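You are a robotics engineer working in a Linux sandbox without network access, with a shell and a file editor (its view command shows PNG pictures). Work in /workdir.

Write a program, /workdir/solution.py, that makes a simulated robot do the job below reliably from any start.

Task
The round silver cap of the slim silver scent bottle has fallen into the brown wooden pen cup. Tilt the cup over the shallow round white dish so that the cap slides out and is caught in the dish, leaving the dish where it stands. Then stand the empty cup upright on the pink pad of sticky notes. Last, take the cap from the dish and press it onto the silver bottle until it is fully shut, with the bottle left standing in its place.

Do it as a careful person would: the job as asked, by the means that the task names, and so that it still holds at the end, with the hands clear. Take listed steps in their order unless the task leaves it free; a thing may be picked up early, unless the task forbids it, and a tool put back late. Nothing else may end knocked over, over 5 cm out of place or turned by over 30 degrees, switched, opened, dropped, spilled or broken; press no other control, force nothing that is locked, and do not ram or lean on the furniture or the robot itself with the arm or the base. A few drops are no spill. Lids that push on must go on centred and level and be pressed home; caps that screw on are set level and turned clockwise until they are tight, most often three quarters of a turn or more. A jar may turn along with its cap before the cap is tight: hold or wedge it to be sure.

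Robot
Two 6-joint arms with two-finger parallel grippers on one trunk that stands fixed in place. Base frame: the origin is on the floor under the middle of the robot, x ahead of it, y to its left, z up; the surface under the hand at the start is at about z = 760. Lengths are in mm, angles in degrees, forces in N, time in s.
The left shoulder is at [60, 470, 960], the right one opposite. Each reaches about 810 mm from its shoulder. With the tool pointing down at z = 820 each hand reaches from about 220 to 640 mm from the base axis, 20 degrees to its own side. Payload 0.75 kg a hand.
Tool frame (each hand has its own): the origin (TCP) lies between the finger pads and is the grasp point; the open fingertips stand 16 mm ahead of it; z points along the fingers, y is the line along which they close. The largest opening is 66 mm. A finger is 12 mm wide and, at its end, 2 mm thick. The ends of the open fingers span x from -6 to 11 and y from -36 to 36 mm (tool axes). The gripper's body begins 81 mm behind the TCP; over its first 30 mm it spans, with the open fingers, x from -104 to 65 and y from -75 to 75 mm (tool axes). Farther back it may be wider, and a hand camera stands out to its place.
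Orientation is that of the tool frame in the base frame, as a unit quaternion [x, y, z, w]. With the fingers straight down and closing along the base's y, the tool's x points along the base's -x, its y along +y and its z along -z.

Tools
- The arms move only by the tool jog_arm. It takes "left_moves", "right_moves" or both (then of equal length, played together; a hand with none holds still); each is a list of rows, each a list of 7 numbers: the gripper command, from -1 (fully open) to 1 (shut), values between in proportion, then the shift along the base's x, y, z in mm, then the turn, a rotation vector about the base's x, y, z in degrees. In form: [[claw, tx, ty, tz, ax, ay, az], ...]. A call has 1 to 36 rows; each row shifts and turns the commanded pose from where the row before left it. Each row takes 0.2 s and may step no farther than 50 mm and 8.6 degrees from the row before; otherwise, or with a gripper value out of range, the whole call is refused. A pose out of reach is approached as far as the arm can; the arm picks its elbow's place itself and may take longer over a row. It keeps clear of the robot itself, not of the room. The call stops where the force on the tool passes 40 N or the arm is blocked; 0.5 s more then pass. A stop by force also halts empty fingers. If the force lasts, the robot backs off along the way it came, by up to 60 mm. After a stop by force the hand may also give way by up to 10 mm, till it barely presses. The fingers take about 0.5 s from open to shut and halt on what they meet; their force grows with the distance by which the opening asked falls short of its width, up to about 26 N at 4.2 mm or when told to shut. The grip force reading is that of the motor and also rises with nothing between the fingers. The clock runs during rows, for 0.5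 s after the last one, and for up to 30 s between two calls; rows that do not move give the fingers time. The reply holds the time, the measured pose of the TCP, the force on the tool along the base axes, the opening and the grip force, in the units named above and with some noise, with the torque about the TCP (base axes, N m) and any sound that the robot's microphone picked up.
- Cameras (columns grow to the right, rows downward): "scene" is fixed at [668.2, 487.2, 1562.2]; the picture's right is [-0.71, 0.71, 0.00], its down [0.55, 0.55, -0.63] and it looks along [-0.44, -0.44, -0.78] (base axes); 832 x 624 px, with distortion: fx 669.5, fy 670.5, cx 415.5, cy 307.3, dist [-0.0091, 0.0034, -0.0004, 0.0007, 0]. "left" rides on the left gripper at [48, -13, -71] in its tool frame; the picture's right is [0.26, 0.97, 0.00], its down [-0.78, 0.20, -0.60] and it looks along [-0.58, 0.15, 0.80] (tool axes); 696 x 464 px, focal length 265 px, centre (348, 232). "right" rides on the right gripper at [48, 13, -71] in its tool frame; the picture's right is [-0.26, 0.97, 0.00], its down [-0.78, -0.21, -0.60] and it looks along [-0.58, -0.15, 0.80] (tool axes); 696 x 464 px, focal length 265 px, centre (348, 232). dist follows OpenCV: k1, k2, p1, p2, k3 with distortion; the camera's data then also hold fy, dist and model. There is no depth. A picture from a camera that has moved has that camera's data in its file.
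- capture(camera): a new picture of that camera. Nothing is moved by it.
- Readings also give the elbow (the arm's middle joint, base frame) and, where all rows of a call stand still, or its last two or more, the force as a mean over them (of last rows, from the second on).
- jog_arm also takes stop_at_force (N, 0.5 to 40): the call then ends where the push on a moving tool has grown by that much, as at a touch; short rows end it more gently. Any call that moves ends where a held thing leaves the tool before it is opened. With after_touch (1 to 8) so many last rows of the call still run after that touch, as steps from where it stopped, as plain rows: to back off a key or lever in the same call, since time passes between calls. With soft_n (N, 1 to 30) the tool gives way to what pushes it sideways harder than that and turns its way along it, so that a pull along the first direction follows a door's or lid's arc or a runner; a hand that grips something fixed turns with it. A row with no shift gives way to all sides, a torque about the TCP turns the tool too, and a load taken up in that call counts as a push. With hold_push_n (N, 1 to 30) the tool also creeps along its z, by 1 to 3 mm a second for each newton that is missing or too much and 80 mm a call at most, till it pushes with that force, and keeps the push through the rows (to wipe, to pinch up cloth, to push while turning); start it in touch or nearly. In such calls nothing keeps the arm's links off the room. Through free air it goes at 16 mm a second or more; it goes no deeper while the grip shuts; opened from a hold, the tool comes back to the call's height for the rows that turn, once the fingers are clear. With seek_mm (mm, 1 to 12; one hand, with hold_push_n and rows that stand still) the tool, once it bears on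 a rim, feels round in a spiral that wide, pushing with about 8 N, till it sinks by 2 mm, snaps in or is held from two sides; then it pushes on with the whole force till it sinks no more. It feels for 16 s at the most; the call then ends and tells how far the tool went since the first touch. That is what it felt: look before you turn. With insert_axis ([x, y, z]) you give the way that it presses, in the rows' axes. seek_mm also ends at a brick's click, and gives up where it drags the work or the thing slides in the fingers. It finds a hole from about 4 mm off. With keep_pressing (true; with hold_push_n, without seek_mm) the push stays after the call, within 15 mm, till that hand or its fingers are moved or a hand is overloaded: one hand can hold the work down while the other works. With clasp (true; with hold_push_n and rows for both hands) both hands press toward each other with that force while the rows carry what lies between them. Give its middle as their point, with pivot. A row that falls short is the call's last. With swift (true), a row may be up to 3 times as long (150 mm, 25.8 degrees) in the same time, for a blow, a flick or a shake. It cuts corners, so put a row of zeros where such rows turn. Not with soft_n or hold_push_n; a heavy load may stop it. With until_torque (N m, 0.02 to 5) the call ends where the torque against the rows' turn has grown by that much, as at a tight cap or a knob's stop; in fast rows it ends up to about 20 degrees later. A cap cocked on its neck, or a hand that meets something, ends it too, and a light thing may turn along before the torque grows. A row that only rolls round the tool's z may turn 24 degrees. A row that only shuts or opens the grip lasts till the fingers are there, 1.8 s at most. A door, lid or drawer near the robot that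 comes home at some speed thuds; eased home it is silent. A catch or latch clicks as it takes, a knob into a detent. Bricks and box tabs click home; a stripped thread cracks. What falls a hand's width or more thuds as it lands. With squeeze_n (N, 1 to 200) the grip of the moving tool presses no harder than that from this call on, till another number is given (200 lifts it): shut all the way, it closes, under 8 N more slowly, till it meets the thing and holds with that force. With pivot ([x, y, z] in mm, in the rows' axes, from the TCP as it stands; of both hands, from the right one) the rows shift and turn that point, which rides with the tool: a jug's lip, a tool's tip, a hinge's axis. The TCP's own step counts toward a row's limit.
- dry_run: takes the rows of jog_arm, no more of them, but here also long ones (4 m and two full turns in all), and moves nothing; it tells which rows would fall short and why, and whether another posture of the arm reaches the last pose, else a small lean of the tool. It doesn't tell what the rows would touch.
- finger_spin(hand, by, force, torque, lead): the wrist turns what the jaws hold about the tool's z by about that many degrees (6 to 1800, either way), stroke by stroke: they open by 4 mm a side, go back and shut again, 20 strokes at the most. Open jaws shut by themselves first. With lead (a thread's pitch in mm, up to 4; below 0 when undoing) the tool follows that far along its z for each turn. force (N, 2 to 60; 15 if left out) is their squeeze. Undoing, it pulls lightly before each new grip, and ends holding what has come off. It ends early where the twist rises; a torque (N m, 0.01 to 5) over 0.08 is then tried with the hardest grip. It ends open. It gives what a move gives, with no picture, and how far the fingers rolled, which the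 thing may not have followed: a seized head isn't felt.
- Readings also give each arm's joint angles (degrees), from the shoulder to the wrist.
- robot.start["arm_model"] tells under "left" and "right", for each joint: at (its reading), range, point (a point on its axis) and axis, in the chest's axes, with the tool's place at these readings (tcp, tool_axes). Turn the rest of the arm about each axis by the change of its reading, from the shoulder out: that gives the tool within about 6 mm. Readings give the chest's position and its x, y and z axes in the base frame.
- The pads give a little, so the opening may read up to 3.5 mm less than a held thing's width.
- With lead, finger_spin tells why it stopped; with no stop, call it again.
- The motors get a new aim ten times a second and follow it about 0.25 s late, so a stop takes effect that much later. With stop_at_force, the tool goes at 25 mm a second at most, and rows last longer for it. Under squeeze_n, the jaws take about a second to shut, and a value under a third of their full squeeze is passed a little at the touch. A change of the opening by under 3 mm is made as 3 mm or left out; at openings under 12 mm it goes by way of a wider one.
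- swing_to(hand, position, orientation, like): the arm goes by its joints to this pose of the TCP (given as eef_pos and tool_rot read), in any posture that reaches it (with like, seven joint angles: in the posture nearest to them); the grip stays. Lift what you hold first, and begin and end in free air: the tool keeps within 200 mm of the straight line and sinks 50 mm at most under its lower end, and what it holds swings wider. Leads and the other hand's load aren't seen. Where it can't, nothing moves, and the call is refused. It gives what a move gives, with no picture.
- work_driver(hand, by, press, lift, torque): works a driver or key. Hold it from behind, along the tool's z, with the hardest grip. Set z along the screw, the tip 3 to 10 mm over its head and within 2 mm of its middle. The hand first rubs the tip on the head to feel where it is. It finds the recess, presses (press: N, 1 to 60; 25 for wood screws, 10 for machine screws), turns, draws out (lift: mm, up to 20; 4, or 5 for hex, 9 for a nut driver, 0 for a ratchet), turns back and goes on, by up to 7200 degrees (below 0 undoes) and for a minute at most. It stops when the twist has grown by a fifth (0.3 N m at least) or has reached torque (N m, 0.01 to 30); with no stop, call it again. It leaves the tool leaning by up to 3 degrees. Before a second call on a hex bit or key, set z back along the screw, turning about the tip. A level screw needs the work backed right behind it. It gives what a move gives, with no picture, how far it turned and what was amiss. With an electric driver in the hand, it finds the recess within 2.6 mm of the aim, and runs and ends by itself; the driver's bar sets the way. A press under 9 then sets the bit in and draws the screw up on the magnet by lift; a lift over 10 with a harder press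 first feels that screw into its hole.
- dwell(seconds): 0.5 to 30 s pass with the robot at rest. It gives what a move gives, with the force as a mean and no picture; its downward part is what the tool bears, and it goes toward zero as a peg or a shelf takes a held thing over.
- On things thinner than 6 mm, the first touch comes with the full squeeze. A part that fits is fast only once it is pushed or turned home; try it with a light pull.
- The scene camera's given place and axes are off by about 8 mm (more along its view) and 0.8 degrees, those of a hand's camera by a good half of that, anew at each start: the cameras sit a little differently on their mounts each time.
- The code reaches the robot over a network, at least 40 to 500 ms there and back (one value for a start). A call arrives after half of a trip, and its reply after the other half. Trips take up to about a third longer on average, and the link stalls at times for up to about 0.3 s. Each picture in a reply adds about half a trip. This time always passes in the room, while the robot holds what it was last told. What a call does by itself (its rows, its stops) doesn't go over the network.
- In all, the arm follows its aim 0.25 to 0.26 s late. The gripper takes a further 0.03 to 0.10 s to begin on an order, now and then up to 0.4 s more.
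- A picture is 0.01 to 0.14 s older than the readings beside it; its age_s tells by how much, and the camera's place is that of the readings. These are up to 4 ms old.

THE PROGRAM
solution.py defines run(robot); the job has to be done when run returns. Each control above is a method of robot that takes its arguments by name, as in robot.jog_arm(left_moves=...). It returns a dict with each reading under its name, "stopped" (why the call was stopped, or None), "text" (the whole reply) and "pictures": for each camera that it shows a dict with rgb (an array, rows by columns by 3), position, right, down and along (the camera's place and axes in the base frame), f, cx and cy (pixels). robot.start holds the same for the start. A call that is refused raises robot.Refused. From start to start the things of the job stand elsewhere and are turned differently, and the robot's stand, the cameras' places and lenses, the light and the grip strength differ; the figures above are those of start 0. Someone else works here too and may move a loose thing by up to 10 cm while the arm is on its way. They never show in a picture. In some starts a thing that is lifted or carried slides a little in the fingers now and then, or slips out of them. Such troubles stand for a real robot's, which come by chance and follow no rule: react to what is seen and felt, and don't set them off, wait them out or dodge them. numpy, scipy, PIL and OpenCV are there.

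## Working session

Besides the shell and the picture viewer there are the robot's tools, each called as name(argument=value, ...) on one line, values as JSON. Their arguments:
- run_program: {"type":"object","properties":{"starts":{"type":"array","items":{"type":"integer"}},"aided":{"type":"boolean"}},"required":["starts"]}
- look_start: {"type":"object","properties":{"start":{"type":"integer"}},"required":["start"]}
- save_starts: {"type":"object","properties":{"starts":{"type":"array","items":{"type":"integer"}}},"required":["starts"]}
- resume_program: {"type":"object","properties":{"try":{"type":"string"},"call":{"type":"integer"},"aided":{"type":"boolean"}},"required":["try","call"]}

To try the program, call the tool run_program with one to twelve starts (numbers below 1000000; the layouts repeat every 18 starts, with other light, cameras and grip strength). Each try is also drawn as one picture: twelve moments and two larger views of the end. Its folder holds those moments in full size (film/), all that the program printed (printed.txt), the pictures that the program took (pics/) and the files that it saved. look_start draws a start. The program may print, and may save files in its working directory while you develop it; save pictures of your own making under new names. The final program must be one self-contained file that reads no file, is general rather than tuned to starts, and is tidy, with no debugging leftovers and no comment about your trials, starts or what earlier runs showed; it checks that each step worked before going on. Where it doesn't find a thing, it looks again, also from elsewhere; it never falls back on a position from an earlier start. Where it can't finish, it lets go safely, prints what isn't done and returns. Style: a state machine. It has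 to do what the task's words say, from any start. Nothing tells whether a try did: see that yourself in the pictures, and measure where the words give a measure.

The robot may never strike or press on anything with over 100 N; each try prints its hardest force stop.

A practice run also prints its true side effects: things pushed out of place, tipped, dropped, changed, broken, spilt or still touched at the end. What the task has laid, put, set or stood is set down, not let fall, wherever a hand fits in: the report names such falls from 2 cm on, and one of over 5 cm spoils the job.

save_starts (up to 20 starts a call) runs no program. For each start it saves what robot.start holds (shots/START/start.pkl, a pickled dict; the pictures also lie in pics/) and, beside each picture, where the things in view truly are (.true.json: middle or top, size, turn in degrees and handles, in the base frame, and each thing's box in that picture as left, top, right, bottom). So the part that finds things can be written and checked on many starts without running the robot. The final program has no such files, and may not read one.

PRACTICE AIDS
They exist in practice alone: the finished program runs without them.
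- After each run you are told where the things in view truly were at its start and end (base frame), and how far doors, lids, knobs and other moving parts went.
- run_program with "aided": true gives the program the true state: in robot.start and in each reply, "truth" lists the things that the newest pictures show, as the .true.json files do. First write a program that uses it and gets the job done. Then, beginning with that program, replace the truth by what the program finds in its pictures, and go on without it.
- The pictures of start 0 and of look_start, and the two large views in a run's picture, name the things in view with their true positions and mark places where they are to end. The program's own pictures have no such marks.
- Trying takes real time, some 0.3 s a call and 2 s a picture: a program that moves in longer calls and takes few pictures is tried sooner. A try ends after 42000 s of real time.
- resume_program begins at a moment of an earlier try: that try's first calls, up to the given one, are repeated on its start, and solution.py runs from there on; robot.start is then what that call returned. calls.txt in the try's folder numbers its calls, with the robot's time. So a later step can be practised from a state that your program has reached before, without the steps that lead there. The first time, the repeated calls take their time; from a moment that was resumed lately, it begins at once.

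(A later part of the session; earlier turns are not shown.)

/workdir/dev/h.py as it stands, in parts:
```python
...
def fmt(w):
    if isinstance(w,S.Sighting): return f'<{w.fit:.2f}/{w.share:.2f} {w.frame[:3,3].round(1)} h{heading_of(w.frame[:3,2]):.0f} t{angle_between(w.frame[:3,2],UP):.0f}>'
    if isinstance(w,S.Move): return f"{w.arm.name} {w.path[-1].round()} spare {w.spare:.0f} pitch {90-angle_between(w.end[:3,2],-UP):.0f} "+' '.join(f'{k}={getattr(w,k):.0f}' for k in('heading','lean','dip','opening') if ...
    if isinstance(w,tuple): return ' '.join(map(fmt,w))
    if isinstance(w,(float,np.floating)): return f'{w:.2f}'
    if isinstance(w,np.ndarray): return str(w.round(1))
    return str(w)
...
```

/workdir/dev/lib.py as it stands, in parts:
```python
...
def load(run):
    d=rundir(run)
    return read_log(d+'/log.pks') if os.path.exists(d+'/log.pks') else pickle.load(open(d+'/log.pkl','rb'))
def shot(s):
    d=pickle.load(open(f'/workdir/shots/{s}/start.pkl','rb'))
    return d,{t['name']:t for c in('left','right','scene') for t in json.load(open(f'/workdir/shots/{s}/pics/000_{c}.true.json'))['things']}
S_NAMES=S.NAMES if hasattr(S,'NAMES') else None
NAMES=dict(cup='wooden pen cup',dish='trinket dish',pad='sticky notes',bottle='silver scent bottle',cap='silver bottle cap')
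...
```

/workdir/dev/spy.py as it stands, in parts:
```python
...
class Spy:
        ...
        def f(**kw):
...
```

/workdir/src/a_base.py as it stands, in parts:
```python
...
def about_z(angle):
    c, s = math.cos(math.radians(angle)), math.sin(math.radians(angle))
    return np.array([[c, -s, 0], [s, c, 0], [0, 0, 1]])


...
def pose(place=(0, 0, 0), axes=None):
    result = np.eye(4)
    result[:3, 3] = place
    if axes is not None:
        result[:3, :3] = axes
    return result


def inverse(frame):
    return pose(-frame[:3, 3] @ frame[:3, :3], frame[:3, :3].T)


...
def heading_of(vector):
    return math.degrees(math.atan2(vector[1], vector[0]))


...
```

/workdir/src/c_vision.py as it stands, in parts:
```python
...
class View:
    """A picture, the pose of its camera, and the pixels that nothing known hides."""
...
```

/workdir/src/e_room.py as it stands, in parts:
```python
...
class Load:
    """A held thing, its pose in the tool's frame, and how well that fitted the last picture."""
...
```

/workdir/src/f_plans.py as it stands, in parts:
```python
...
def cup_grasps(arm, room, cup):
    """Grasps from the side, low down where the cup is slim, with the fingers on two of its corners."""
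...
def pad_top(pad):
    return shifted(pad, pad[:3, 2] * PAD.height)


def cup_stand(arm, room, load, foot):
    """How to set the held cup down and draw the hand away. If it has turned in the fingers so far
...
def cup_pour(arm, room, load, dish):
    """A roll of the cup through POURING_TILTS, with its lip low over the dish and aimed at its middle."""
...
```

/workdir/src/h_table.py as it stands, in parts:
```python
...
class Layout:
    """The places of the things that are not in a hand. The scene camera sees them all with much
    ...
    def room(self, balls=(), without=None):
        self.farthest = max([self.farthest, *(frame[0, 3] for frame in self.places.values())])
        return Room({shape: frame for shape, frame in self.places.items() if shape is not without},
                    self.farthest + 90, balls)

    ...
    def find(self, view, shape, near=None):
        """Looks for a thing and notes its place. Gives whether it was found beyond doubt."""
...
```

```bash
cd /workdir; cat src/g_find.py src/h_table.py src/i_gauge.py; cat dev/lib.py dev/sm.py dev/mont.py dev/t31.py dev/t29.py
```

```text
# ---------------------------------------------------------------- finding things

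GOOD_FIT = {CUP: 0.6, DISH: 0.62, PAD: 0.5, BOTTLE: 0.5, CAP: 0.5, CAPPED: 0.42}
NAMES = {CUP: "cup", DISH: "dish", PAD: "pad", BOTTLE: "bottle", CAP: "cap", CAPPED: "bottle"}
CAP_GLITTER = 0.66


class Sighting:
    """A pose fitted to a picture, how well it fits, and how much of the outline was in sight."""

    def __init__(self, view, shape, frame):
        self.frame = frame
        self.fit, self.share = view.agreement(shape, frame)
        self.merit = self.fit * math.sqrt(self.share)


def standing(frame):
    """The same place and turn, upright on the table."""
    axes = align(frame[:3, 2], UP) @ frame[:3, :3]
    return pose((*frame[:2, 3], TABLE), axes)


def colour_fits(view, shape, frame):
    """Whether the thing has its own colour, judged against the table round about."""
    inner = view.region(carry(frame, shape.middle + (shape.hull - shape.middle) * 0.75)) * view.free
    if not inner.any():
        return False
    red, green, blue = (np.median(view.image[inner > 0], 0) + 2) / view.white
    if shape is CUP:
        return red > 1.3 * green and green < 0.55
    if shape is PAD:
        return red > 1.14 * green and blue > 1.05 * green and green > 0.2
    return 0.88 < red / green < 1.2 and 0.88 < blue / green < 1.05 and green > (0.55 if shape is DISH else 0.3)


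def turns_of(shape, step=15):
    return [about_z(angle) for angle in range(0, 360 // shape.sides, step)] if isinstance(shape, Prism) else [np.eye(3)]


def search(view, shape, near=None, middle_height=None, turns=None):
    """Sightings of a thing anywhere on the near part of the table, or round a place; best first."""
    level = TABLE + (middle_height or shape.middle[2])
    spacing = 56 if view.fixed else 36
    rows, columns = view.free.shape
    seeds = []
    for pixel in itertools.product(range(spacing // 2, columns, spacing), range(spacing // 2, rows, spacing)):
        place = view.at_height(np.array(pixel), level)
        margin = spacing * min(size(place - view.eye), 1200 if view.fixed else 400) / view.focal[0]
        if on_work_area(place, margin) and (near is None or size(place[:2] - near[:2]) < 140 + margin):
            seeds += [pose(place - axes @ shape.middle, axes) for axes in turns or turns_of(shape)]
    found = []
    for seed in sweep(view, shape, seeds, spacing // 2 + 3, 200, 1.0):
        middle = carry(seed, shape.middle)
        seed = shifted(seed, view.at_height(view.pixels(middle), level) - middle)
        known = any(size(seed[:2, 3] - sighting.frame[:2, 3]) < 12 for sighting in found)
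        if not known and on_work_area(seed[:3, 3]) and colour_fits(view, shape, seed):
            prior = Prior(seed, [12, 12, 3], 0.7) if view.fixed and not turns else Prior(seed, [15, 15, 8], 2.5)
            found.append(Sighting(view, shape, refine([view], shape, seed, prior, (4, 3, 2, 1.5))))
            if len(found) == 12:
                break
    return sorted(found, key=lambda sighting: -sighting.merit)


def on_work_area(place, margin=0.0):
    return 215 - margin < place[0] < 740 + margin and -400 - margin < place[1] < 700 + margin


def track(view, shape, guess, place, tilt, pivot=None, kind=Sighting):
    """The best sighting near a guess that may be off by about place mm and tilt degrees."""
    if place > 8:
        shifts = [shift for shift in block((-36, 36), (-36, 36), (0, 0), 12) if size(shift) <= 2 * place]
        best = max((track(view, shape, shifted(guess, shift), 6, tilt, pivot, kind) for shift in shifts),
                   key=lambda each: each.merit - 0.002 * size((each.frame - guess)[:3, 3] * [1, 1, 2]))
        return max(best, track(view, shape, best.frame, 4, 2, pivot, kind), key=lambda each: each.merit)
    prior = Prior(guess, place, tilt, pivot)
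    middle = prior.centre(shape, guess)
    distance = size(middle - view.eye)
    reach = int(np.clip(2 * place * view.focal[0] / distance, 6, 90))
    depths = np.linspace(-1.5 * place, 1.5 * place, 1 + 2 * int(1.5 * place / (0.03 * distance) + 0.5))
    seeds = [shifted(guess, unit(middle - view.eye) * (depth - depths.mean())) for depth in depths]
    if shape is CUP:
        seeds += [seed @ pose(axes=about_z(angle)) for seed in seeds for angle in (-15, 15)]
    sightings = [kind(view, shape, refine([view], shape, seed, prior))
                 for seed in [guess, *sweep(view, shape, seeds, reach, 4)]]
    return max(sightings, key=lambda each: each.merit - 0.01 * size(prior.misfit(shape, each.frame)) ** 2)


def could_be_held(shape, frame):
    """Whether a pose in the tool's frame lies between the fingertips, and clear of the palm and the camera."""
    pinch, palm, camera = shape.distance(carry(inverse(frame), [(3, 0, 8), (0, 0, -72), (48, 0, -71)]))
    return pinch < 4 and min(palm, camera) > 0 and abs(carry(frame, UP * 25)[1]) < 7


def follow_load(arm, view):
    """Measures anew how the held thing sits in the fingers, between which it may have slid and turned."""
    shape, tool, guess = arm.load.shape, arm.tool, arm.held
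    if arm.opening < shape.radius:
        raise Setback(f"the {NAMES[shape]} has slipped out of the fingers")

    def fitted(seeds):
        found = [Sighting(view, shape, refine([view], shape, seed, Prior(seed, 4, 4))) for seed in seeds]
        return sorted((each for each in found if could_be_held(shape, inverse(tool) @ each.frame)),
                      key=lambda each: 0.02 * abs(carry(inverse(tool) @ each.frame, UP * 25)[1]) - each.merit)

    seen = track(view, shape, guess, 2, 3)
    if seen.fit < arm.load.fit - 0.06:
        pinch = carry(tool, [3, 0, 6])
        seeds = [shifted(turned(guess, turn(tool[:3, 1] * angle), pinch), unit(pinch - view.eye) * depth)
                 for angle in range(-42, 43, 7) for depth in range(-12, 13, 4)]
        seeds = [seed for seed in sweep(view, shape, seeds, 55, 200) if could_be_held(shape, inverse(tool) @ seed)]
        others = fitted(each.frame for each in fitted(seeds[:30])[:4])
        if others and others[0].merit > seen.merit + 0.03:
            seen = others[0]
    note("load", seen, difference(arm.load.frame, inverse(tool) @ seen.frame), arm.opening)
    if seen.fit > GOOD_FIT[shape] - 0.1 and could_be_held(shape, inverse(tool) @ seen.frame):
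        arm.load = Load(shape, inverse(tool) @ seen.frame, seen.fit)


def resting(frame, dish):
    """The cap raised or lowered until it touches the dish, or the table that the dish stands on."""
    points = carry(inverse(dish) @ frame, CAP.hull)
    radii = np.hypot(points[:, 0], points[:, 1])
    return shifted(frame, UP * (np.where(radii < DISH.radius, DISH.surface(radii), 0) - points[:, 2]).max())


def reversed_cap(frame):
    return turned(frame, turn(frame[:3, 0] * 180), carry(frame, CAP.middle))


def glitter_spot(view, dish, near, within):
    """The place round near where most of a cap-sized patch glitters, and that share of the patch."""
    level = dish[2, 3] + 21
    steps = np.arange(-within, within + 1, 2.0)
    places = np.array([(near[0] + x, near[1] + y, level) for x in steps for y in steps if math.hypot(x, y) <= within])
    places = places[view.depths(places) > 40]
    places = places[view.shows(view.pixels(places))]
    if not len(places):
        return near, 0.0
    scale = view.focal[0] / view.depths(places).mean()
    columns, rows = view.pixels(places).round().astype(int).T
    core, wide = (cv2.GaussianBlur(view.glitter * view.free, (0, 0), width * scale)[rows, columns] for width in (5, 10))
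    best = np.argmax(core + wide)
    return places[best], float(core[best])


def cap_cover(view, frame):
    """The glitter that the cap's silhouette takes in, less the smooth ground; near 1 at best."""
    rings = carry(frame, CAP.hull).reshape(len(CAP.profile), -1, 3)
    inside = np.max([view.region(np.vstack(pair)) for pair in zip(rings, rings[1:])], 0) * view.free > 0
    return float((2 * view.glitter[inside] - 1).sum() * (view.depths(rings[3]).mean() / view.focal[0]) ** 2 / 760)


class GlitteringSighting(Sighting):
    """A sighting of the cap against smooth ground, where the glitter counts as well as the edges."""

    def __init__(self, view, shape, frame):
        super().__init__(view, shape, frame)
        self.merit += cap_cover(view, frame)


def search_cap(view, dish, spot):
    """The best sighting of the cap at a spot, however it lies."""
    lies = [aim(0, -90), aim(0, 90)] + [aim(heading, pitch) for pitch in (0, 25, -25) for heading in range(0, 360, 15)]
    reach = int(9 * view.focal[0] / view.depths(spot))

    def lowered(frame):
        middle = carry(frame, CAP.middle)
        return shifted(frame, view.at_height(view.pixels(middle), carry(resting(frame, dish), CAP.middle)[2]) - middle)

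    seeds = sweep(view, CAP, [lowered(pose(spot - axes @ CAP.middle, axes)) for axes in lies], reach, 150, 1.2)
    seeds = sorted(seeds, key=lambda seed: -view.agreement(CAP, seed)[0] - cap_cover(view, seed))[:12]
    seeds = [lowered(seed) for seed in [*seeds, *map(reversed_cap, seeds[:6])]]
    found = [GlitteringSighting(view, CAP, refine([view], CAP, seed, Prior(seed, [6, 6, 3], 12))) for seed in seeds]
    return max(found, key=lambda sighting: sighting.merit, default=None)


# ---------------------------------------------------------------- what stands where

class Layout:
    """The places of the things that are not in a hand. The scene camera sees them all with much
    the same error, which is learnt whenever a hand camera measures one of them from close by."""
    CUP_LYING = [aim(heading, -5.7) for heading in range(0, 360, 15)]

    def __init__(self, rig):
        self.rig = rig
        self.places = {}
        self.error, self.farthest = np.zeros(3), 400.0

    def __getitem__(self, shape):
        if shape not in self.places:
            raise Setback(f"the {NAMES[shape]} has not been found")
        return self.places[shape]

    def room(self, balls=(), without=None):
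        self.farthest = max([self.farthest, *(frame[0, 3] for frame in self.places.values())])
        return Room({shape: frame for shape, frame in self.places.items() if shape is not without},
                    self.farthest + 90, balls)

    def room_for(self, arm):
        other = self.rig.other(arm)
        return self.room(other.balls(other.joints))

    def measured(self, shape, frame):
        """Takes in a close measurement of a thing that has not moved."""
        shift = (frame[:3, 3] - self.places[shape][:3, 3]) * [1, 1, 0]
        self.error += shift
        self.places = {each: shifted(place, shift) for each, place in self.places.items()}

    def scene(self):
        """A picture of the scene camera with the arms, and what they hold, masked out."""
        view = View(self.rig.picture("scene"))
        view.camera = shifted(view.camera, self.error)
        for arm in self.rig.arms:
            for part in arm.parts():
                view.hide(part, 8)
        return view

    def find(self, view, shape, near=None):
        """Looks for a thing and notes its place. Gives whether it was found beyond doubt."""
        sightings = search(view, shape, near)
        note("find", NAMES[shape], *sightings[:2])
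        if sightings and sightings[0].merit > GOOD_FIT[shape]:
            self.places[shape] = standing(sightings[0].frame)
            return True
        if shape is CUP:
            sightings = search(view, CUP, near, 29.0, self.CUP_LYING)
            if sightings and sightings[0].merit > GOOD_FIT[CUP] - 0.1:
                self.places[CUP] = sightings[0].frame
                return True
        return False

    def recheck(self, view):
        """Follows things that were moved, and gives them."""
        moved = []
        for shape, before in list(self.places.items()):
            if view.agreement(shape, before)[1] < 0.5:
                continue
            seen = track(view, shape, before, 5, 0.7)
            if seen.fit > GOOD_FIT[shape] - 0.1 and size(seen.frame[:2, 3] - before[:2, 3]) < 14:
                continue
            if self.find(view, shape, before[:3, 3]) and size(self.places[shape][:2, 3] - before[:2, 3]) > 10:
                moved.append(shape)
        note("moved", [NAMES[shape] for shape in moved])
        return moved

    def strays(self, view, before):
        """Places that glitter now and did not before, away from the known things; likeliest first."""
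        for shape, frame in self.places.items():
            view.hide(carry(frame, shape.hull), 3)
        gain = cv2.GaussianBlur((view.glitter - before.glitter) * view.free * before.free, (0, 0), 5)
        places = []
        while len(places) < 3:
            _, height, _, spot = cv2.minMaxLoc(gain)
            if height < 0.35:
                break
            cv2.circle(gain, spot, 30, 0.0, -1)
            place = view.at_height(np.array(spot), TABLE + 13)
            if on_work_area(place):
                places.append(place)
                note("stray", place, height)
        return places


# ---------------------------------------------------------------- the cap over the bottle

class Gauge:
    """Keeps track of the bottle as the hand that holds the cap has to aim at it. That hand's camera
    measures well across its line of sight; the other hand's camera, once posted, supplies the depth."""

    def __init__(self, holder, bottle, heading):
        self.holder, self.bottle, self.heading = holder, bottle, heading
        self.watcher = self.watched = None

    @property
    def foot(self):
        """Where the cap's foot is from the top of the bottle's neck."""
        return self.holder.held[:3, 3] - carry(self.bottle, UP * NECK)

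    def target(self, height, lean=HOOKING_LEAN):
        return on_bottle(self.holder.load, self.bottle, self.heading, height, lean)

    def post(self, watcher):
        seen = track(watcher.look(), BOTTLE, self.bottle, 19, 2.5)
        note("post", seen)
        if seen.fit > GOOD_FIT[BOTTLE]:
            self.watcher, self.watched = watcher, seen.frame

    def measure(self, doubt):
        """Measures the cap and the bottle in one picture, so that the camera's error drops out.
        Gives whether the bottle was seen."""
        view = self.holder.look()
        follow_load(self.holder, view)
        view.hide(carry(self.holder.held, CAP.hull), 2)
        seen = track(view, BOTTLE, self.bottle, doubt, 1 + doubt / 12, pivot=UP * NECK)
        if seen.fit < GOOD_FIT[BOTTLE] - 0.05 or seen.share < 0.15:
            note("bottle", seen)
            return False
        self.bottle = seen.frame
        note("bottle", seen, self.foot)
        if self.watcher:
            self.cross_check(unit((self.bottle[:3, 3] - view.eye) * [1, 1, 0]))
        return True

    def across(self):
        """The motion that takes what the holder sees to what the watcher sees."""
        rotation = align(self.bottle[:3, 2], self.watched[:3, 2])
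        return pose(carry(self.watched, UP * NECK), rotation) @ pose(-carry(self.bottle, UP * NECK))

    def cross_check(self, depth):
        view = self.watcher.look()
        fingers = [carry(self.across() @ self.holder.tool, wedge) for wedge in Fingers(self.holder.opening).wedges]
        view.hide(min(fingers, key=lambda wedge: view.depths(wedge[0])), 2)
        cap = track(view, CAP, self.across() @ self.holder.held, 2.5, 2, pivot=np.zeros(3))
        view.hide(carry(cap.frame, CAP.hull), 2)
        bottle = track(view, BOTTLE, self.watched, 2, 1, pivot=UP * NECK)
        if cap.fit > 0.3 and bottle.fit > GOOD_FIT[BOTTLE]:
            self.watched = bottle.frame
            sideways = unit(np.cross(bottle.frame[:3, 3] - view.eye, UP))
            error = ((self.across() @ self.holder.held) - cap.frame)[:3, 3] @ sideways / (depth @ sideways)
            self.bottle = shifted(self.bottle, depth * np.clip(error, -4, 4))
            note("cross", cap, bottle, error, self.foot)
import sys,glob,pickle,json,types,time,os
import numpy as np, cv2
np.set_printoptions(suppress=True,linewidth=200,precision=2)
def source(): return ''.join(open(f).read() for f in sorted(glob.glob('/workdir/src/[a-z]_*.py')))
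S=types.ModuleType('S'); exec(compile(source(),'src','exec'),S.__dict__); S.note=lambda *a:None
globals().update({k:v for k,v in S.__dict__.items() if not k.startswith('__')})
def rundir(run):
    r,_,s=str(run).partition('_'); return glob.glob(f'/workdir/runs/{int(r):03d}_'+(f'start{s}' if s else '*'))[0]
from spy import Spy,read_log
def load(run):
    d=rundir(run)
    return read_log(d+'/log.pks') if os.path.exists(d+'/log.pks') else pickle.load(open(d+'/log.pkl','rb'))
def shot(s):
    d=pickle.load(open(f'/workdir/shots/{s}/start.pkl','rb'))
    return d,{t['name']:t for c in('left','right','scene') for t in json.load(open(f'/workdir/shots/{s}/pics/000_{c}.true.json'))['things']}
S_NAMES=S.NAMES if hasattr(S,'NAMES') else None
NAMES=dict(cup='wooden pen cup',dish='trinket dish',pad='sticky notes',bottle='silver scent bottle',cap='silver bottle cap')
def tpose(t): return pose([*t['centre'][:2],t['foot_top_z'][0]],about_z(t['yaw']))
def draw(view,items,at=None,z=3,w=400,h=400,text='',gamma=1):
    im=np.clip(255*(view.image[:,:,::-1]/255)**gamma,0,255).astype(np.uint8); im[view.free==0]//=2
    c=view.pixels(np.array(at,float)) if at is not None else np.array(im.shape[1::-1])/2
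    o=np.array([w/2,h/2])-c*z; im=cv2.warpAffine(im,np.c_[np.eye(2)*z,o],(w,h),flags=cv2.INTER_CUBIC)
    for k,(sh,f) in enumerate(items):
        _,u,_=view.outline(sh,f)
        for a in u[view.shows(u)]: cv2.circle(im,tuple(((a*z+o)*16).astype(int)),14,[(0,255,0),(0,0,255),(255,128,0),(0,255,255)][k%4],-1,cv2.LINE_AA,4)
    cv2.putText(im,text,(4,16),0,.5,(0,255,255),1,cv2.LINE_AA); return im
def sheet(ims,cols,path='/workdir/tmp/m.png'):
    ims=list(ims)
    while len(ims)%cols: ims.append(np.zeros_like(ims[0]))
    cv2.imwrite(path,np.vstack([np.hstack(ims[i:i+cols]) for i in range(0,len(ims),cols)]))
def tool_of(read,h): return pose(read[h+'_eef_pos'],Rotation.from_quat(read[h+'_tool_rot']).as_matrix())
def mount_of(start,h):
    v=View(start['pictures'][h]); T=tool_of(start,h); F=Fingers(start[h+'_gripper_width'])
    pr=Prior(T,5,.5); best=None
    for c in sweep(v,F,[shifted(T,d*unit(T[:3,3]-v.eye)) for d in(-10,-6,-3,0,3,6,10)],35,3):
        c=refine([v],F,c,pr); a=v.agreement(F,c)[0]
        if best is None or a>best[0]: best=(a,c)
    return T,best[1],best[0]
def hand_view(l,corr):
    h=l['cam']; T=tool_of(l['read'],h); v=View(l['pic']); v.camera=T@corr@inverse(T)@v.camera
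    for w in Fingers(l['read'][h+'_gripper_width']).wedges: v.hide(carry(T,w))
    return v
"""Condensed view of dbg.txt: sm.py RUN_START ..."""
import re,sys,glob
for a in sys.argv[1:]:
    r,_,s=a.partition('_')
    for d in sorted(glob.glob(f'/workdir/runs/{int(r):03d}_start{s or "*"}')):
        out=[d.split('/')[-1]+':']; fits=[]
        def flush():
            if fits: out.append('('+' '.join(f'{k}{min(v for kk,v in fits if kk==k):.2f}' for k in dict.fromkeys(k for k,_ in fits))+')'); fits.clear()
        for ln in open(d+'/dbg.txt'):
            if m:=re.match(r'-- (\w+) (\d+)',ln):
                flush()
                if m[1] in('take_cap','lay_cap','hook_cap','press_cap','recover','search_table','put_cup_back','pour','take_cup','stand_cup','find_cap','post_watcher'): out.append(f'{m[1].upper()}@{m[2]}')
            elif m:=re.match(r'\d+ plan (\w)\w+ \[(.*?)\] spare (\S+) pitch (\S+)',ln): flush(); out.append(f"[{m[1]} e{m[2].split()[2]} s{m[3]} p{m[4]}]")
            elif 'plan None' in ln: out.append('[NONE]')
            elif m:=re.match(r'\d+ hooked \[(.*?)\] .*\| (.*)',ln): flush(); out.append('hk'+m[1].split()[2]+' '+re.sub(r' +',' ',m[2]))
            elif m:=re.match(r"\d+ moved (\['.*?\])",ln): out.append('MOVED'+m[1])
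            elif m:=re.match(r'\d+ glitter (\S+)',ln): out.append('g'+m[1])
            elif m:=re.match(r'\d+ find (\w+) <([\d.]+)',ln):
                if float(m[2])<.65: out.append(f'find-{m[1]}{m[2]}')
            elif m:=re.match(r'\d+ (load|cup|cap|pad|dish|bottle|capped|post|cross|stood) (?:[\d.]+ )?<([-\d.]+)',ln):
                fits.append((m[1],float(m[2])))
                if m[1]=='load' and (n:=re.search(r'> \[(.*?)\] \[(.*?)\]',ln)):
                    v=[abs(float(x)) for x in n[1].split()]; w=[abs(float(x)) for x in n[2].split()]
                    if max(v)>4 or max(w)>5: out.append(f'SLID{max(v):.0f}/{max(w):.0f}@{ln.split()[0]}')
            elif ln.startswith(('Setback','Giving','Not done','Traceback')): flush(); out.append('!!'+ln.strip()[:70])
            elif m:=re.search(r'\[call (\d+) .*?(heard: \w+|stopped)',ln): out.append(f'<{m[2][-4:]}@{m[1]}>')
        flush(); print(*out); print()
from lib import *
def grid(ims,cols,w=660):
    out=[]
    for im in ims:
        s=min(w/im.shape[1],w*2/3/im.shape[0]); t=cv2.resize(im,None,fx=s,fy=s,interpolation=cv2.INTER_AREA if s<1 else cv2.INTER_CUBIC)
        c=np.zeros((int(w*2/3)+1,w+1,3),np.uint8); c[:t.shape[0],:t.shape[1]]=t; out.append(c)
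    while len(out)%cols: out.append(np.zeros_like(out[0]))
    return np.vstack([np.hstack(out[i:i+cols]) for i in range(0,len(out),cols)])
if __name__=='__main__':
    # usage: mont.py cols RUN[_start]:python-filter ...   (filter on i, tag, cam, n)
    cols=int(sys.argv[1]); ims=[]
    for a in sys.argv[2:]:
        r,e=a.split(':',1); L=load(r)
        for i,l in enumerate(L):
            if eval(e,dict(i=i,tag=l['tag'],cam=l['cam'],n=len(L),call=l["call"])):
                im=np.ascontiguousarray(l['pic']['rgb'][:,:,::-1]); cv2.putText(im,f"{r} {i} {l['tag']}",(5,22),0,0.8,(0,255,0),2); ims.append(im)
    cv2.imwrite('/workdir/tmp/m.png',grid(ims,cols,min(696,1800//cols)))
from lib import *
import re
def logged(run):
    """call -> list of (kind, fit, place, heading, tilt) from dbg"""
    out={}
    for ln in open(rundir(run)+'/dbg.txt'):
        m=re.match(r'(\d+) (\w+) (?:[\d.]+ )?<([-\d.]+)/([\d.]+) \[([^\]]*)\] h(-?\d+) t(\d+)>',ln)
        if m: out.setdefault(int(m[1]),[]).append((m[2],float(m[3]),np.array(m[5].split(),float),float(m[6]),float(m[7])))
    return out
def views(run):
    L=load(run); mounts={}
    for l in L:
        if l['cam']=='scene': continue
        if l['cam'] not in mounts or l['tag']=='begin':
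            if l['call']==0 and l['tag']=='': continue
            T,F,_=mount_of(dict(l['read'],pictures={l['cam']:l['pic']}),l['cam']); mounts[l['cam']]=inverse(F)@T; continue
        yield l,mounts[l['cam']]
if __name__=='__main__':
    ims=[]
    for run,calls in (('36_2',(68,94,141,196,201,236,242)),('36_6',None),('36_0',None),('36_8',None)):
        lg=logged(run); k=0
        for l,m in views(run):
            e=[x for x in lg.get(l['call'],[]) if x[0] in('cap','load')]
            if not e or (calls and l['call'] not in calls): continue
            if not calls and l['tag'] not in('take_cap',): continue
            k+=1
            if not calls and k not in(1,4,5): continue
            v=hand_view(l,m); _,fit,p,h,t=e[0]; f=pose(p,aim(h,t-90)); f=refine([v],CAP,f,Prior(f,1,1),(1.5,1.5))
            c=carry(f,CAP.middle); z=v.depths(c)/265*8
            ims.append(draw(v,[(CAP,f)],c,z,400,400,f"{run} {l['call']} {v.agreement(CAP,f)[0]:.2f}"))
    sheet(ims,4)
from lib import *
import time,h
class R: start=shot(0)[0]
rig=Rig(R); rng=np.random.default_rng(int(sys.argv[1]) if len(sys.argv)>1 else 0)
def rt(lay,arm,a,b,op,load=None,steep=180,other=PARKED):
    room=lay.room(rig.other(arm).balls(other)); p=route(arm,room,a,b,op,load,steep)
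    if p is None: return 'NOROUTE'
    m=room.margins(arm,p[3:-3] or p,op,load); k=min(m,key=m.get); return f"{len(p)}:{m[k]:.0f}{str(S_NAMES.get(k,k))[:2]}"
def bm(lay,p,op,load=None,t=()): return round(lay.room().margins(p.arm,p.path,op,load,t).get(BOTTLE,99))
for s in range(18):
    d,T=shot(s); P={CUP:tpose(T[NAMES['cup']]),DISH:tpose(T[NAMES['dish']]),PAD:tpose(T[NAMES['pad']]),BOTTLE:tpose(T[NAMES['bottle']])}
    if len(sys.argv)>1:
        k=[CUP,DISH,PAD,BOTTLE][rng.integers(4)]
        while True:
            f=shifted(P[k],about_z(rng.uniform(0,360))[:,0]*rng.uniform(50,100))
            if all(size(f[:2,3]-g[:2,3])>o.radius+k.radius+15 for o,g in P.items() if o is not k) and 300<f[0,3]<620: break
        P[k]=f; print(S_NAMES[k],f[:2,3].round(),end=' ')
    lay=Layout(rig); lay.places=dict(P); t=time.time(); best=None
    for arm in rig.arms:
        g=best_of(cup_grasps(arm,lay.room(),P[CUP])); rest=lay.room(without=CUP)
        ld=g and Load(CUP,inverse(g.end)@P[CUP]); po=g and cup_pour(arm,rest,ld,P[DISH]); st=po and cup_stand(arm,rest,ld,pad_top(P[PAD]))
        if st and (not best or g.merit+po.merit+st.merit>best[0]): best=(g.merit+po.merit+st.merit,arm,g,ld,po,st)
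    if not best: print(s,'NO CUP PLAN'); continue
    _,arm,g,ld,po,st=best; o=[rt(lay,arm,PARKED,g.path[0],66),'b',bm(lay,g,66,None,[CUP])]; del lay.places[CUP]
    up=arm.posture(shifted(g.end,UP*20),g.path[-1])
    o+=[rt(lay,arm,up,po.path[0],55,ld,75),'b',bm(lay,po,54,ld),'lip',[round(carry(arm.forward(po.path[k]),ld.points)[:,2].min()-TABLE) for k in(5,8)],rt(lay,arm,raised(arm,po.path[0],25),st.path[0],55,ld)]
    lay.places[CUP]=pad_top(P[PAD]); away=arm.posture(cup_approach(st.end)[0],st.path[-1])
    lk=best_of(overlook(a,lay.room(),P[DISH][:3,3]) for a in rig.arms)
    o+=[rt(lay,arm,away,PARKED,66,None),rt(lay,arm,away,lk.path[0],66) if lk and lk.arm is arm else '-' if lk else 'NOLOOK']
    ax=aim(140,0); cap=resting(pose(P[DISH][:3,3]-ax@CAP.middle,ax),P[DISH]); cp=best_of(cap_plan(a,lay.room(),cap,cap_holds(a,lay.room(),P[BOTTLE])) for a in rig.arms)
    if cp:
        a=cp.arm; cl=Load(CAP,inverse(cp.end)@cap); ft=cap_fitting(a,lay.room(),cl,P[BOTTLE]); up=a.posture(shifted(cp.end,UP*35),cp.path[-1])
        w=watch_post(rig.other(a),lay.room([b for q in ft.path[::2] for b in a.balls(q)]),P[BOTTLE],ft.heading+8*a.sign)
        o+=[a.name[0],rt(lay,a,up,ft.path[0],24,cl) if up is not None else 'NOLIFT','b',bm(lay,ft,40,None,[BOTTLE]),rt(lay,w.arm,PARKED,w.path[0],66,other=ft.path[0]) if w else 'NOWATCH']
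    else: o+=['NOCAP']
    lay.places[CAPPED]=lay.places.pop(BOTTLE); pr=best_of(cap_press(a,lay.room(),P[BOTTLE]) for a in rig.arms)
    o+=[rt(lay,pr.arm,PARKED,pr.path[0],45),round(90-angle_between(pr.end[:3,2],-UP))] if pr else ['NOPRESS']
    print(s,arm.name[0],*o,round(time.time()-t,1))
```

```bash
cd /workdir; head -70 runs/038_start23/dbg.txt | cut -c1-220; cat dev/spy.py
```

```text
-- begin 0 0.0
1 mount 1.33 [ 6.  -5.2 -9.7] | 
3 mount 1.36 [ 5.7  3.1 -8. ] | 
-- survey 4 8.4
5 moved [] | cup [479.0, 24.0, 812.0] t0 dish [406.0, -117.0, 772.0] t0 pad [458.0, 144.0, 765.0] t0 bottle [514.0, -184.0, 819.0] t0
5 find cup <1.18/1.00 [482.4  21.1 757.1] h111 t0> <0.42/1.00 [496.2  28.8 761.2] h128 t1> | 
5 find dish <0.93/1.00 [ 409.5 -120.3  755.9] h-20 t0> <0.56/1.00 [ 428.4 -106.6  758.2] h-31 t1> | 
5 find pad <0.97/1.00 [459.7 139.4 753.8] h-56 t0> <0.44/1.00 [468.2 147.8 756.1] h174 t0> | 
5 find bottle <0.73/1.00 [ 519.  -184.5  756.8] h-112 t1> <0.36/1.00 [ 259.4 -327.6  759.6] h145 t1> | 
-- reach_cup 5 8.4
5 plan right [ 62.  57.  67. 105. -45. -74.] spare 8 pitch 33  | 
10 moved [] | cup [479.0, 24.0, 812.0] t0 dish [406.0, -117.0, 772.0] t0 pad [458.0, 144.0, 765.0] t0 bottle [514.0, -184.0, 819.0] t0
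-- take_cup 10 23.7
11 cup <1.26/1.00 [481.4  -5.9 751.6] h-58 t4> [ -0.9 -27.   -8.4] [ 3.3  2.3 -6.4] | cup [479.0, 24.0, 812.0] t0
14 cup <1.19/1.00 [483.1  -2.4 754.4] h-65 t4> [1.6 3.5 2.8] [ 0.1 -0.6  1.2] | cup [479.0, 24.0, 812.0] t0
16 cup <1.06/0.91 [483.6   1.1 755.5] h-64 t4> [0.6 3.5 1.1] [ 0.2  0.3 -1.7] | cup [479.0, 24.0, 812.0] t0
18 cup <1.05/0.78 [482.1   4.3 756.1] h-60 t4> [-1.6  3.2  0.6] [ 0.   0.4 -0.6] | cup [479.0, 24.0, 812.0] t0
22 load <1.18/0.72 [481.3   4.1 768.4] h-48 t4> [ 0.5 -0.8 -0.2] [ 0.5  0.  -0.6] 55.20 | cup [479.0, 24.0, 825.0] t0
-- reach_dish 22 39.3
22 plan right [ 31.  36. 121. 138.  81.   5.] spare 4 pitch -8  | 
26 load <1.19/0.71 [316.1 -53.7 867.5] h-42 t51> [-0.   0.3 -0.2] [ 0.1  0.1 -0. ] 55.20 | cup [328.0, -66.0, 898.0] t47
27 moved [] | cup [328.0, -66.0, 898.0] t47 dish [406.0, -117.0, 772.0] t0 pad [458.0, 144.0, 765.0] t0 bottle [514.0, -184.0, 819.0] t0
-- pour 27 49.5
30 tilt 90 | cup [343.0, -57.0, 849.0] t87 dish [406.0, -117.0, 772.0] t0
35 tilt 130 | cup [395.0, -68.0, 866.0] t129 dish [406.0, -117.0, 772.0] t0
   [call 37 jog_arm None ['heard: thud'] ]
39 tilt 153 | cup [387.0, -91.0, 904.0] t152 cap [407.0, -130.0, 780.0] t90 dish [406.0, -117.0, 772.0] t0
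41 load <1.19/0.59 [319.2 -58.7 892.6] h-37 t51> [-6.1  0.9 -3.2] [-0.1  1.1  0.9] 54.00 | cup [334.0, -69.0, 922.0] t46
-- check_dish 41 97.8
43 moved [] | cup [302.0, -472.0, 1095.0] t45 dish [406.0, -117.0, 772.0] t0 pad [458.0, 144.0, 765.0] t0 bottle [514.0, -184.0, 819.0] t0 cap [407.0, -130.0, 780.0] t90
43 glitter 0.97 | cap [407.0, -130.0, 780.0] t90 dish [406.0, -117.0, 772.0] t0
-- reach_pad 43 104.3
-- put_cup_back 43 104.3
Setback in put_cup_back: the cup cannot be put back.
-- recover 43 104.3
-- survey 43 104.3
44 moved [] | cup [302.0, -472.0, 1095.0] t45 dish [406.0, -117.0, 772.0] t0 pad [458.0, 144.0, 765.0] t0 bottle [514.0, -184.0, 819.0] t0 cap [407.0, -130.0, 780.0] t90
-- reach_pad 44 104.3
-- put_cup_back 44 104.3
Setback in put_cup_back: the cup cannot be put back.
-- recover 44 104.3
-- survey 44 104.3
45 moved [] | cup [302.0, -472.0, 1095.0] t45 dish [406.0, -117.0, 772.0] t0 pad [458.0, 144.0, 765.0] t0 bottle [514.0, -184.0, 819.0] t0 cap [407.0, -130.0, 780.0] t90
-- reach_pad 45 104.3
-- put_cup_back 45 104.3
Setback in put_cup_back: the cup cannot be put back.
-- recover 45 104.3
-- survey 45 104.3
46 moved [] | cup [302.0, -472.0, 1095.0] t45 dish [406.0, -117.0, 772.0] t0 pad [458.0, 144.0, 765.0] t0 bottle [514.0, -184.0, 819.0] t0 cap [407.0, -130.0, 780.0] t90
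-- reach_pad 46 104.3
-- put_cup_back 46 104.3
Setback in put_cup_back: the cup cannot be put back.
-- recover 46 104.3
-- survey 46 104.3
47 moved [] | cup [302.0, -472.0, 1095.0] t45 dish [406.0, -117.0, 772.0] t0 pad [458.0, 144.0, 765.0] t0 bottle [514.0, -184.0, 819.0] t0 cap [407.0, -130.0, 780.0] t90
-- reach_pad 47 104.3
-- put_cup_back 47 104.3
Setback in put_cup_back: the cup cannot be put back.
-- recover 47 104.3
-- survey 47 104.3
48 moved [] | cup [302.0, -472.0, 1095.0] t45 dish [406.0, -117.0, 772.0] t0 pad [458.0, 144.0, 765.0] t0 bottle [514.0, -184.0, 819.0] t0 cap [407.0, -130.0, 780.0] t90
-- reach_pad 48 104.3
-- put_cup_back 48 104.3
Setback in put_cup_back: the cup cannot be put back.
-- recover 48 104.3
-- survey 48 104.3
49 moved [] | cup [302.0, -472.0, 1095.0] t45 dish [406.0, -117.0, 772.0] t0 pad [458.0, 144.0, 765.0] t0 bottle [514.0, -184.0, 819.0] t0 cap [407.0, -130.0, 780.0] t90
-- reach_pad 49 104.3
-- put_cup_back 49 104.3
Setback in put_cup_back: the cup cannot be put back.
"""Wraps the robot so that every call and picture is logged (development only)."""
import pickle,numpy as np,cv2,os
class Spy:
    def __init__(s,robot):
        s._r=robot; s.start=robot.start; s.Refused=robot.Refused; s.truth={}; s.tag=''; s.last=robot.start; s.n=0; s.calls=0; s.f=open('log.pks','wb'); s.note(robot.start)
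        if 'left_eef_pos' in s.start:
            for c,p in s.start.get('pictures',{}).items(): s.dump(c,p,s.start)
    def note(s,r):
        for t in r.get('truth') or []: s.truth[t['name']]=t
    def dump(s,c,p,r):
        q=dict(p); q['rgb']=cv2.imencode('.png',np.asarray(p['rgb']),[cv2.IMWRITE_PNG_COMPRESSION,1])[1]
        pickle.dump(dict(tag=s.tag,cam=c,pic=q,truth=r.get('truth'),call=s.calls,read={k:v for k,v in s.last.items() if k not in('pictures','truth','text')}),s.f); s.f.flush(); s.n+=1
    def __getattr__(s,name):
        def f(**kw):
            try: r=getattr(s._r,name)(**kw)
            except s.Refused as e:
                print('   [REFUSED',name,e,np.round(kw.get('like',0),1),']'); raise
            s.note(r); s.calls+=1
            if name=='capture': s.dump(kw['camera'],r['pictures'][kw['camera']],r)
            elif 'left_eef_pos' in r: s.last=r
            snd=[l for l in r['text'].split('\n') if any(w in l.lower() for w in('sound','heard','click','thud','microph'))]
            if snd or r.get('stopped'): print('   [call',s.calls,name,r.get('stopped'),snd,']')
            return r
        return f
def read_log(path):
    out=[]
    with open(path,'rb') as f:
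        while True:
            try: l=pickle.load(f)
            except Exception: break
            l['pic']['rgb']=cv2.imdecode(l['pic']['rgb'],1); out.append(l)
    return out
```

```bash
cd /workdir; ls runs/038_start23; tail -30 runs/038_start23/printed.txt | cut -c1-250; ls runs | tail -30
```

```text
calls.txt
dbg.txt
film
film.png
log.pks
pics
printed.txt
solution.py
Setback in put_cup_back: the cup cannot be put back. Setback in put_cup_back: the cup cannot be put back. Setback in put_cup_back: the cup cannot be put back. Setback in put_cup_back: the cup cannot be put back. Setback in put_cup_back: the cup canno
028_start2
029_start2
030_start2
031_start2
032_start2
033_start2
033_start6
034_start2
035_start10
035_start2
035_start6
035_start8
036_start0
036_start2
036_start6
036_start8
037_start11
037_start12
037_start17
037_start2
037_start3
038_start19
038_start22
038_start23
038_start25
038_start27
038_start31
038_start32
038_start33
038_start34
```

```bash
cd /workdir/dev; cat > t40.py <<'E'
from lib import *
class R: start=shot(0)[0]
rig=Rig(R)
import h
def tp(p,y=0): return pose([*p,760],about_z(y))
d,T=shot(5); print({k:(T[v]['centre'],T[v]['yaw']) for k,v in NAMES.items() if v in T})
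L=load('38_23'); l=[x for x in L if x['cam']=='scene' and x['call']==5][0]
v=View(l['pic']); lay=Layout(rig)
for s in (CUP,DISH,PAD,BOTTLE): lay.find(v,s)
print({S_NAMES[k]:(f[:3,3],heading_of(f[:3,0])) for k,f in lay.places.items()})
for arm in rig.arms:
    gs=list(cup_grasps(arm,lay.room(),lay[CUP])); rest=lay.room(without=CUP)
    for g in gs:
        ld=Load(CUP,inverse(g.end)@lay[CUP]); po=cup_pour(arm,rest,ld,lay[DISH]); st=cup_stand(arm,rest,ld,pad_top(lay[PAD])); bk=cup_stand(arm,rest,ld,lay[CUP])
        print(h.fmt(g),round(g.merit),'|',po and (h.fmt(po),round(po.merit)),'|',st and (h.fmt(st),round(st.merit)),'|',bk and round(bk.merit))
E
python3 t40.py
```

```text
{'cup': ([479.0, 24.0, 812.0], -53.0), 'dish': ([406.0, -117.0, 772.0], -71.0), 'pad': ([458.0, 144.0, 765.0], -135.0), 'bottle': ([514.0, -184.0, 819.0], -45.0)}
{'cup': (array([482.36,  21.14, 760.  ]), 7.47524068076602), 'dish': (array([ 409.49, -120.28,  760.  ]), -4.0817572784341034e-05), 'pad': (array([459.7 , 139.38, 760.  ]), 45.136074478413136), 'bottle': (array([ 518.95, -184.47,  760.  ]), -0.00011817456763326382)}
left [ 61.  57.  65. -66.  56. 108.] spare 3 pitch 36  16 | None | ('left [ 46.  32. 117.  41. -27. -24.] spare 11 pitch 36 heading=-25 lean=0', 29) | 17
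left [ 60.  56.  64. -60.  55. 103.] spare 1 pitch 40  13 | None | ('left [ 51.  33. 110.  81. -31. -50.] spare 11 pitch 40 heading=-10 lean=0', 28) | 17
left [ 60.  55.  71. -70.  50. 109.] spare 3 pitch 36  14 | None | ('left [ 46.  32. 117.  41. -27. -24.] spare 11 pitch 36 heading=-25 lean=0', 29) | 17
left [ 61.  55.  71. 106. -51. -68.] spare 8 pitch 33  19 | None | ('left [ 40.  32. 120.  -0. -29.  -0.] spare 11 pitch 33 heading=-40 lean=0', 29) | 17
left [ 60.  54.  69. -63.  49. 103.] spare 1 pitch 40  11 | None | ('left [ 51.  33. 110.  81. -31. -50.] spare 11 pitch 40 heading=-10 lean=0', 28) | 17
left [ 45.  44.  93. -30. -13.  24.] spare 3 pitch 36  15 | None | ('left [ 46.  32. 117.  41. -27. -24.] spare 11 pitch 36 heading=-25 lean=0', 29) | 17
left [ 45.  44.  95. -23. -17.  18.] spare 5 pitch 33  19 | None | ('left [ 40.  32. 120.  -0. -29.  -0.] spare 11 pitch 33 heading=-40 lean=0', 29) | 17
left [ 43.  44.  93. -50. -16.  40.] spare 3 pitch 36  14 | None | ('left [ 46.  32. 117.  41. -27. -24.] spare 11 pitch 36 heading=-25 lean=0', 29) | 17
left [ 43.  44.  94. -41. -19.  31.] spare 3 pitch 33  15 | None | ('left [ 40.  32. 120.  -0. -29.  -0.] spare 11 pitch 33 heading=-40 lean=0', 29) | 17
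left [ 43.  44.  91. -73. -11.  63.] spare 1 pitch 40  8 | None | ('left [ 51.  33. 110.  81. -31. -50.] spare 11 pitch 40 heading=-10 lean=0', 28) | 17
left [ 46.  44.  94.  -4. -12.   4.] spare 3 pitch 36  13 | None | ('left [ 46.  32. 117.  41. -27. -24.] spare 11 pitch 36 heading=-25 lean=0', 29) | 17
left [ 46.  44.  95.  -3. -16.   3.] spare 8 pitch 33  20 | None | ('left [ 40.  32. 120.  -0. -29.  -0.] spare 11 pitch 33 heading=-40 lean=0', 29) | 17
right [ 61.  57.  66. -70.  44. 102.] spare 3 pitch 36  16 | ('right [ 34.  38. 118. 139.  83.   4.] spare 4 pitch -11 ', -67) | None | 16
right [ 62.  57.  67. 105. -45. -74.] spare 8 pitch 33  21 | ('right [ 33.  37. 119. 138.  80.   5.] spare 4 pitch -8 ', -65) | None | 16
right [ 60.  56.  64. -62.  44.  94.] spare 1 pitch 40  12 | ('right [ 34.  39. 117. 140.  87.   4.] spare 4 pitch -15 ', -79) | None | 16
right [ 60.  55.  70. -74.  38. 103.] spare 3 pitch 36  14 | ('right [ 34.  38. 118. 139.  83.   4.] spare 4 pitch -11 ', -67) | None | 16
right [ 61.  55.  71. 100. -39. -72.] spare 8 pitch 33  19 | ('right [ 33.  37. 119. 138.  80.   5.] spare 4 pitch -8 ', -65) | None | 16
right [ 59.  54.  68. -65.  38.  94.] spare 1 pitch 40  11 | ('right [ 34.  39. 117. 140.  87.   4.] spare 4 pitch -15 ', -79) | None | 16
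right [ 44.  49.  79.  76.  18. -91.] spare 1 pitch 40  5 | ('right [ 34.  39. 117. 140.  87.   4.] spare 4 pitch -15 ', -79) | None | 16
right [ 45.  49.  80.  79.  13. -90.] spare 1 pitch 40  7 | ('right [ 34.  39. 117. 140.  87.   4.] spare 4 pitch -15 ', -79) | None | 16
```

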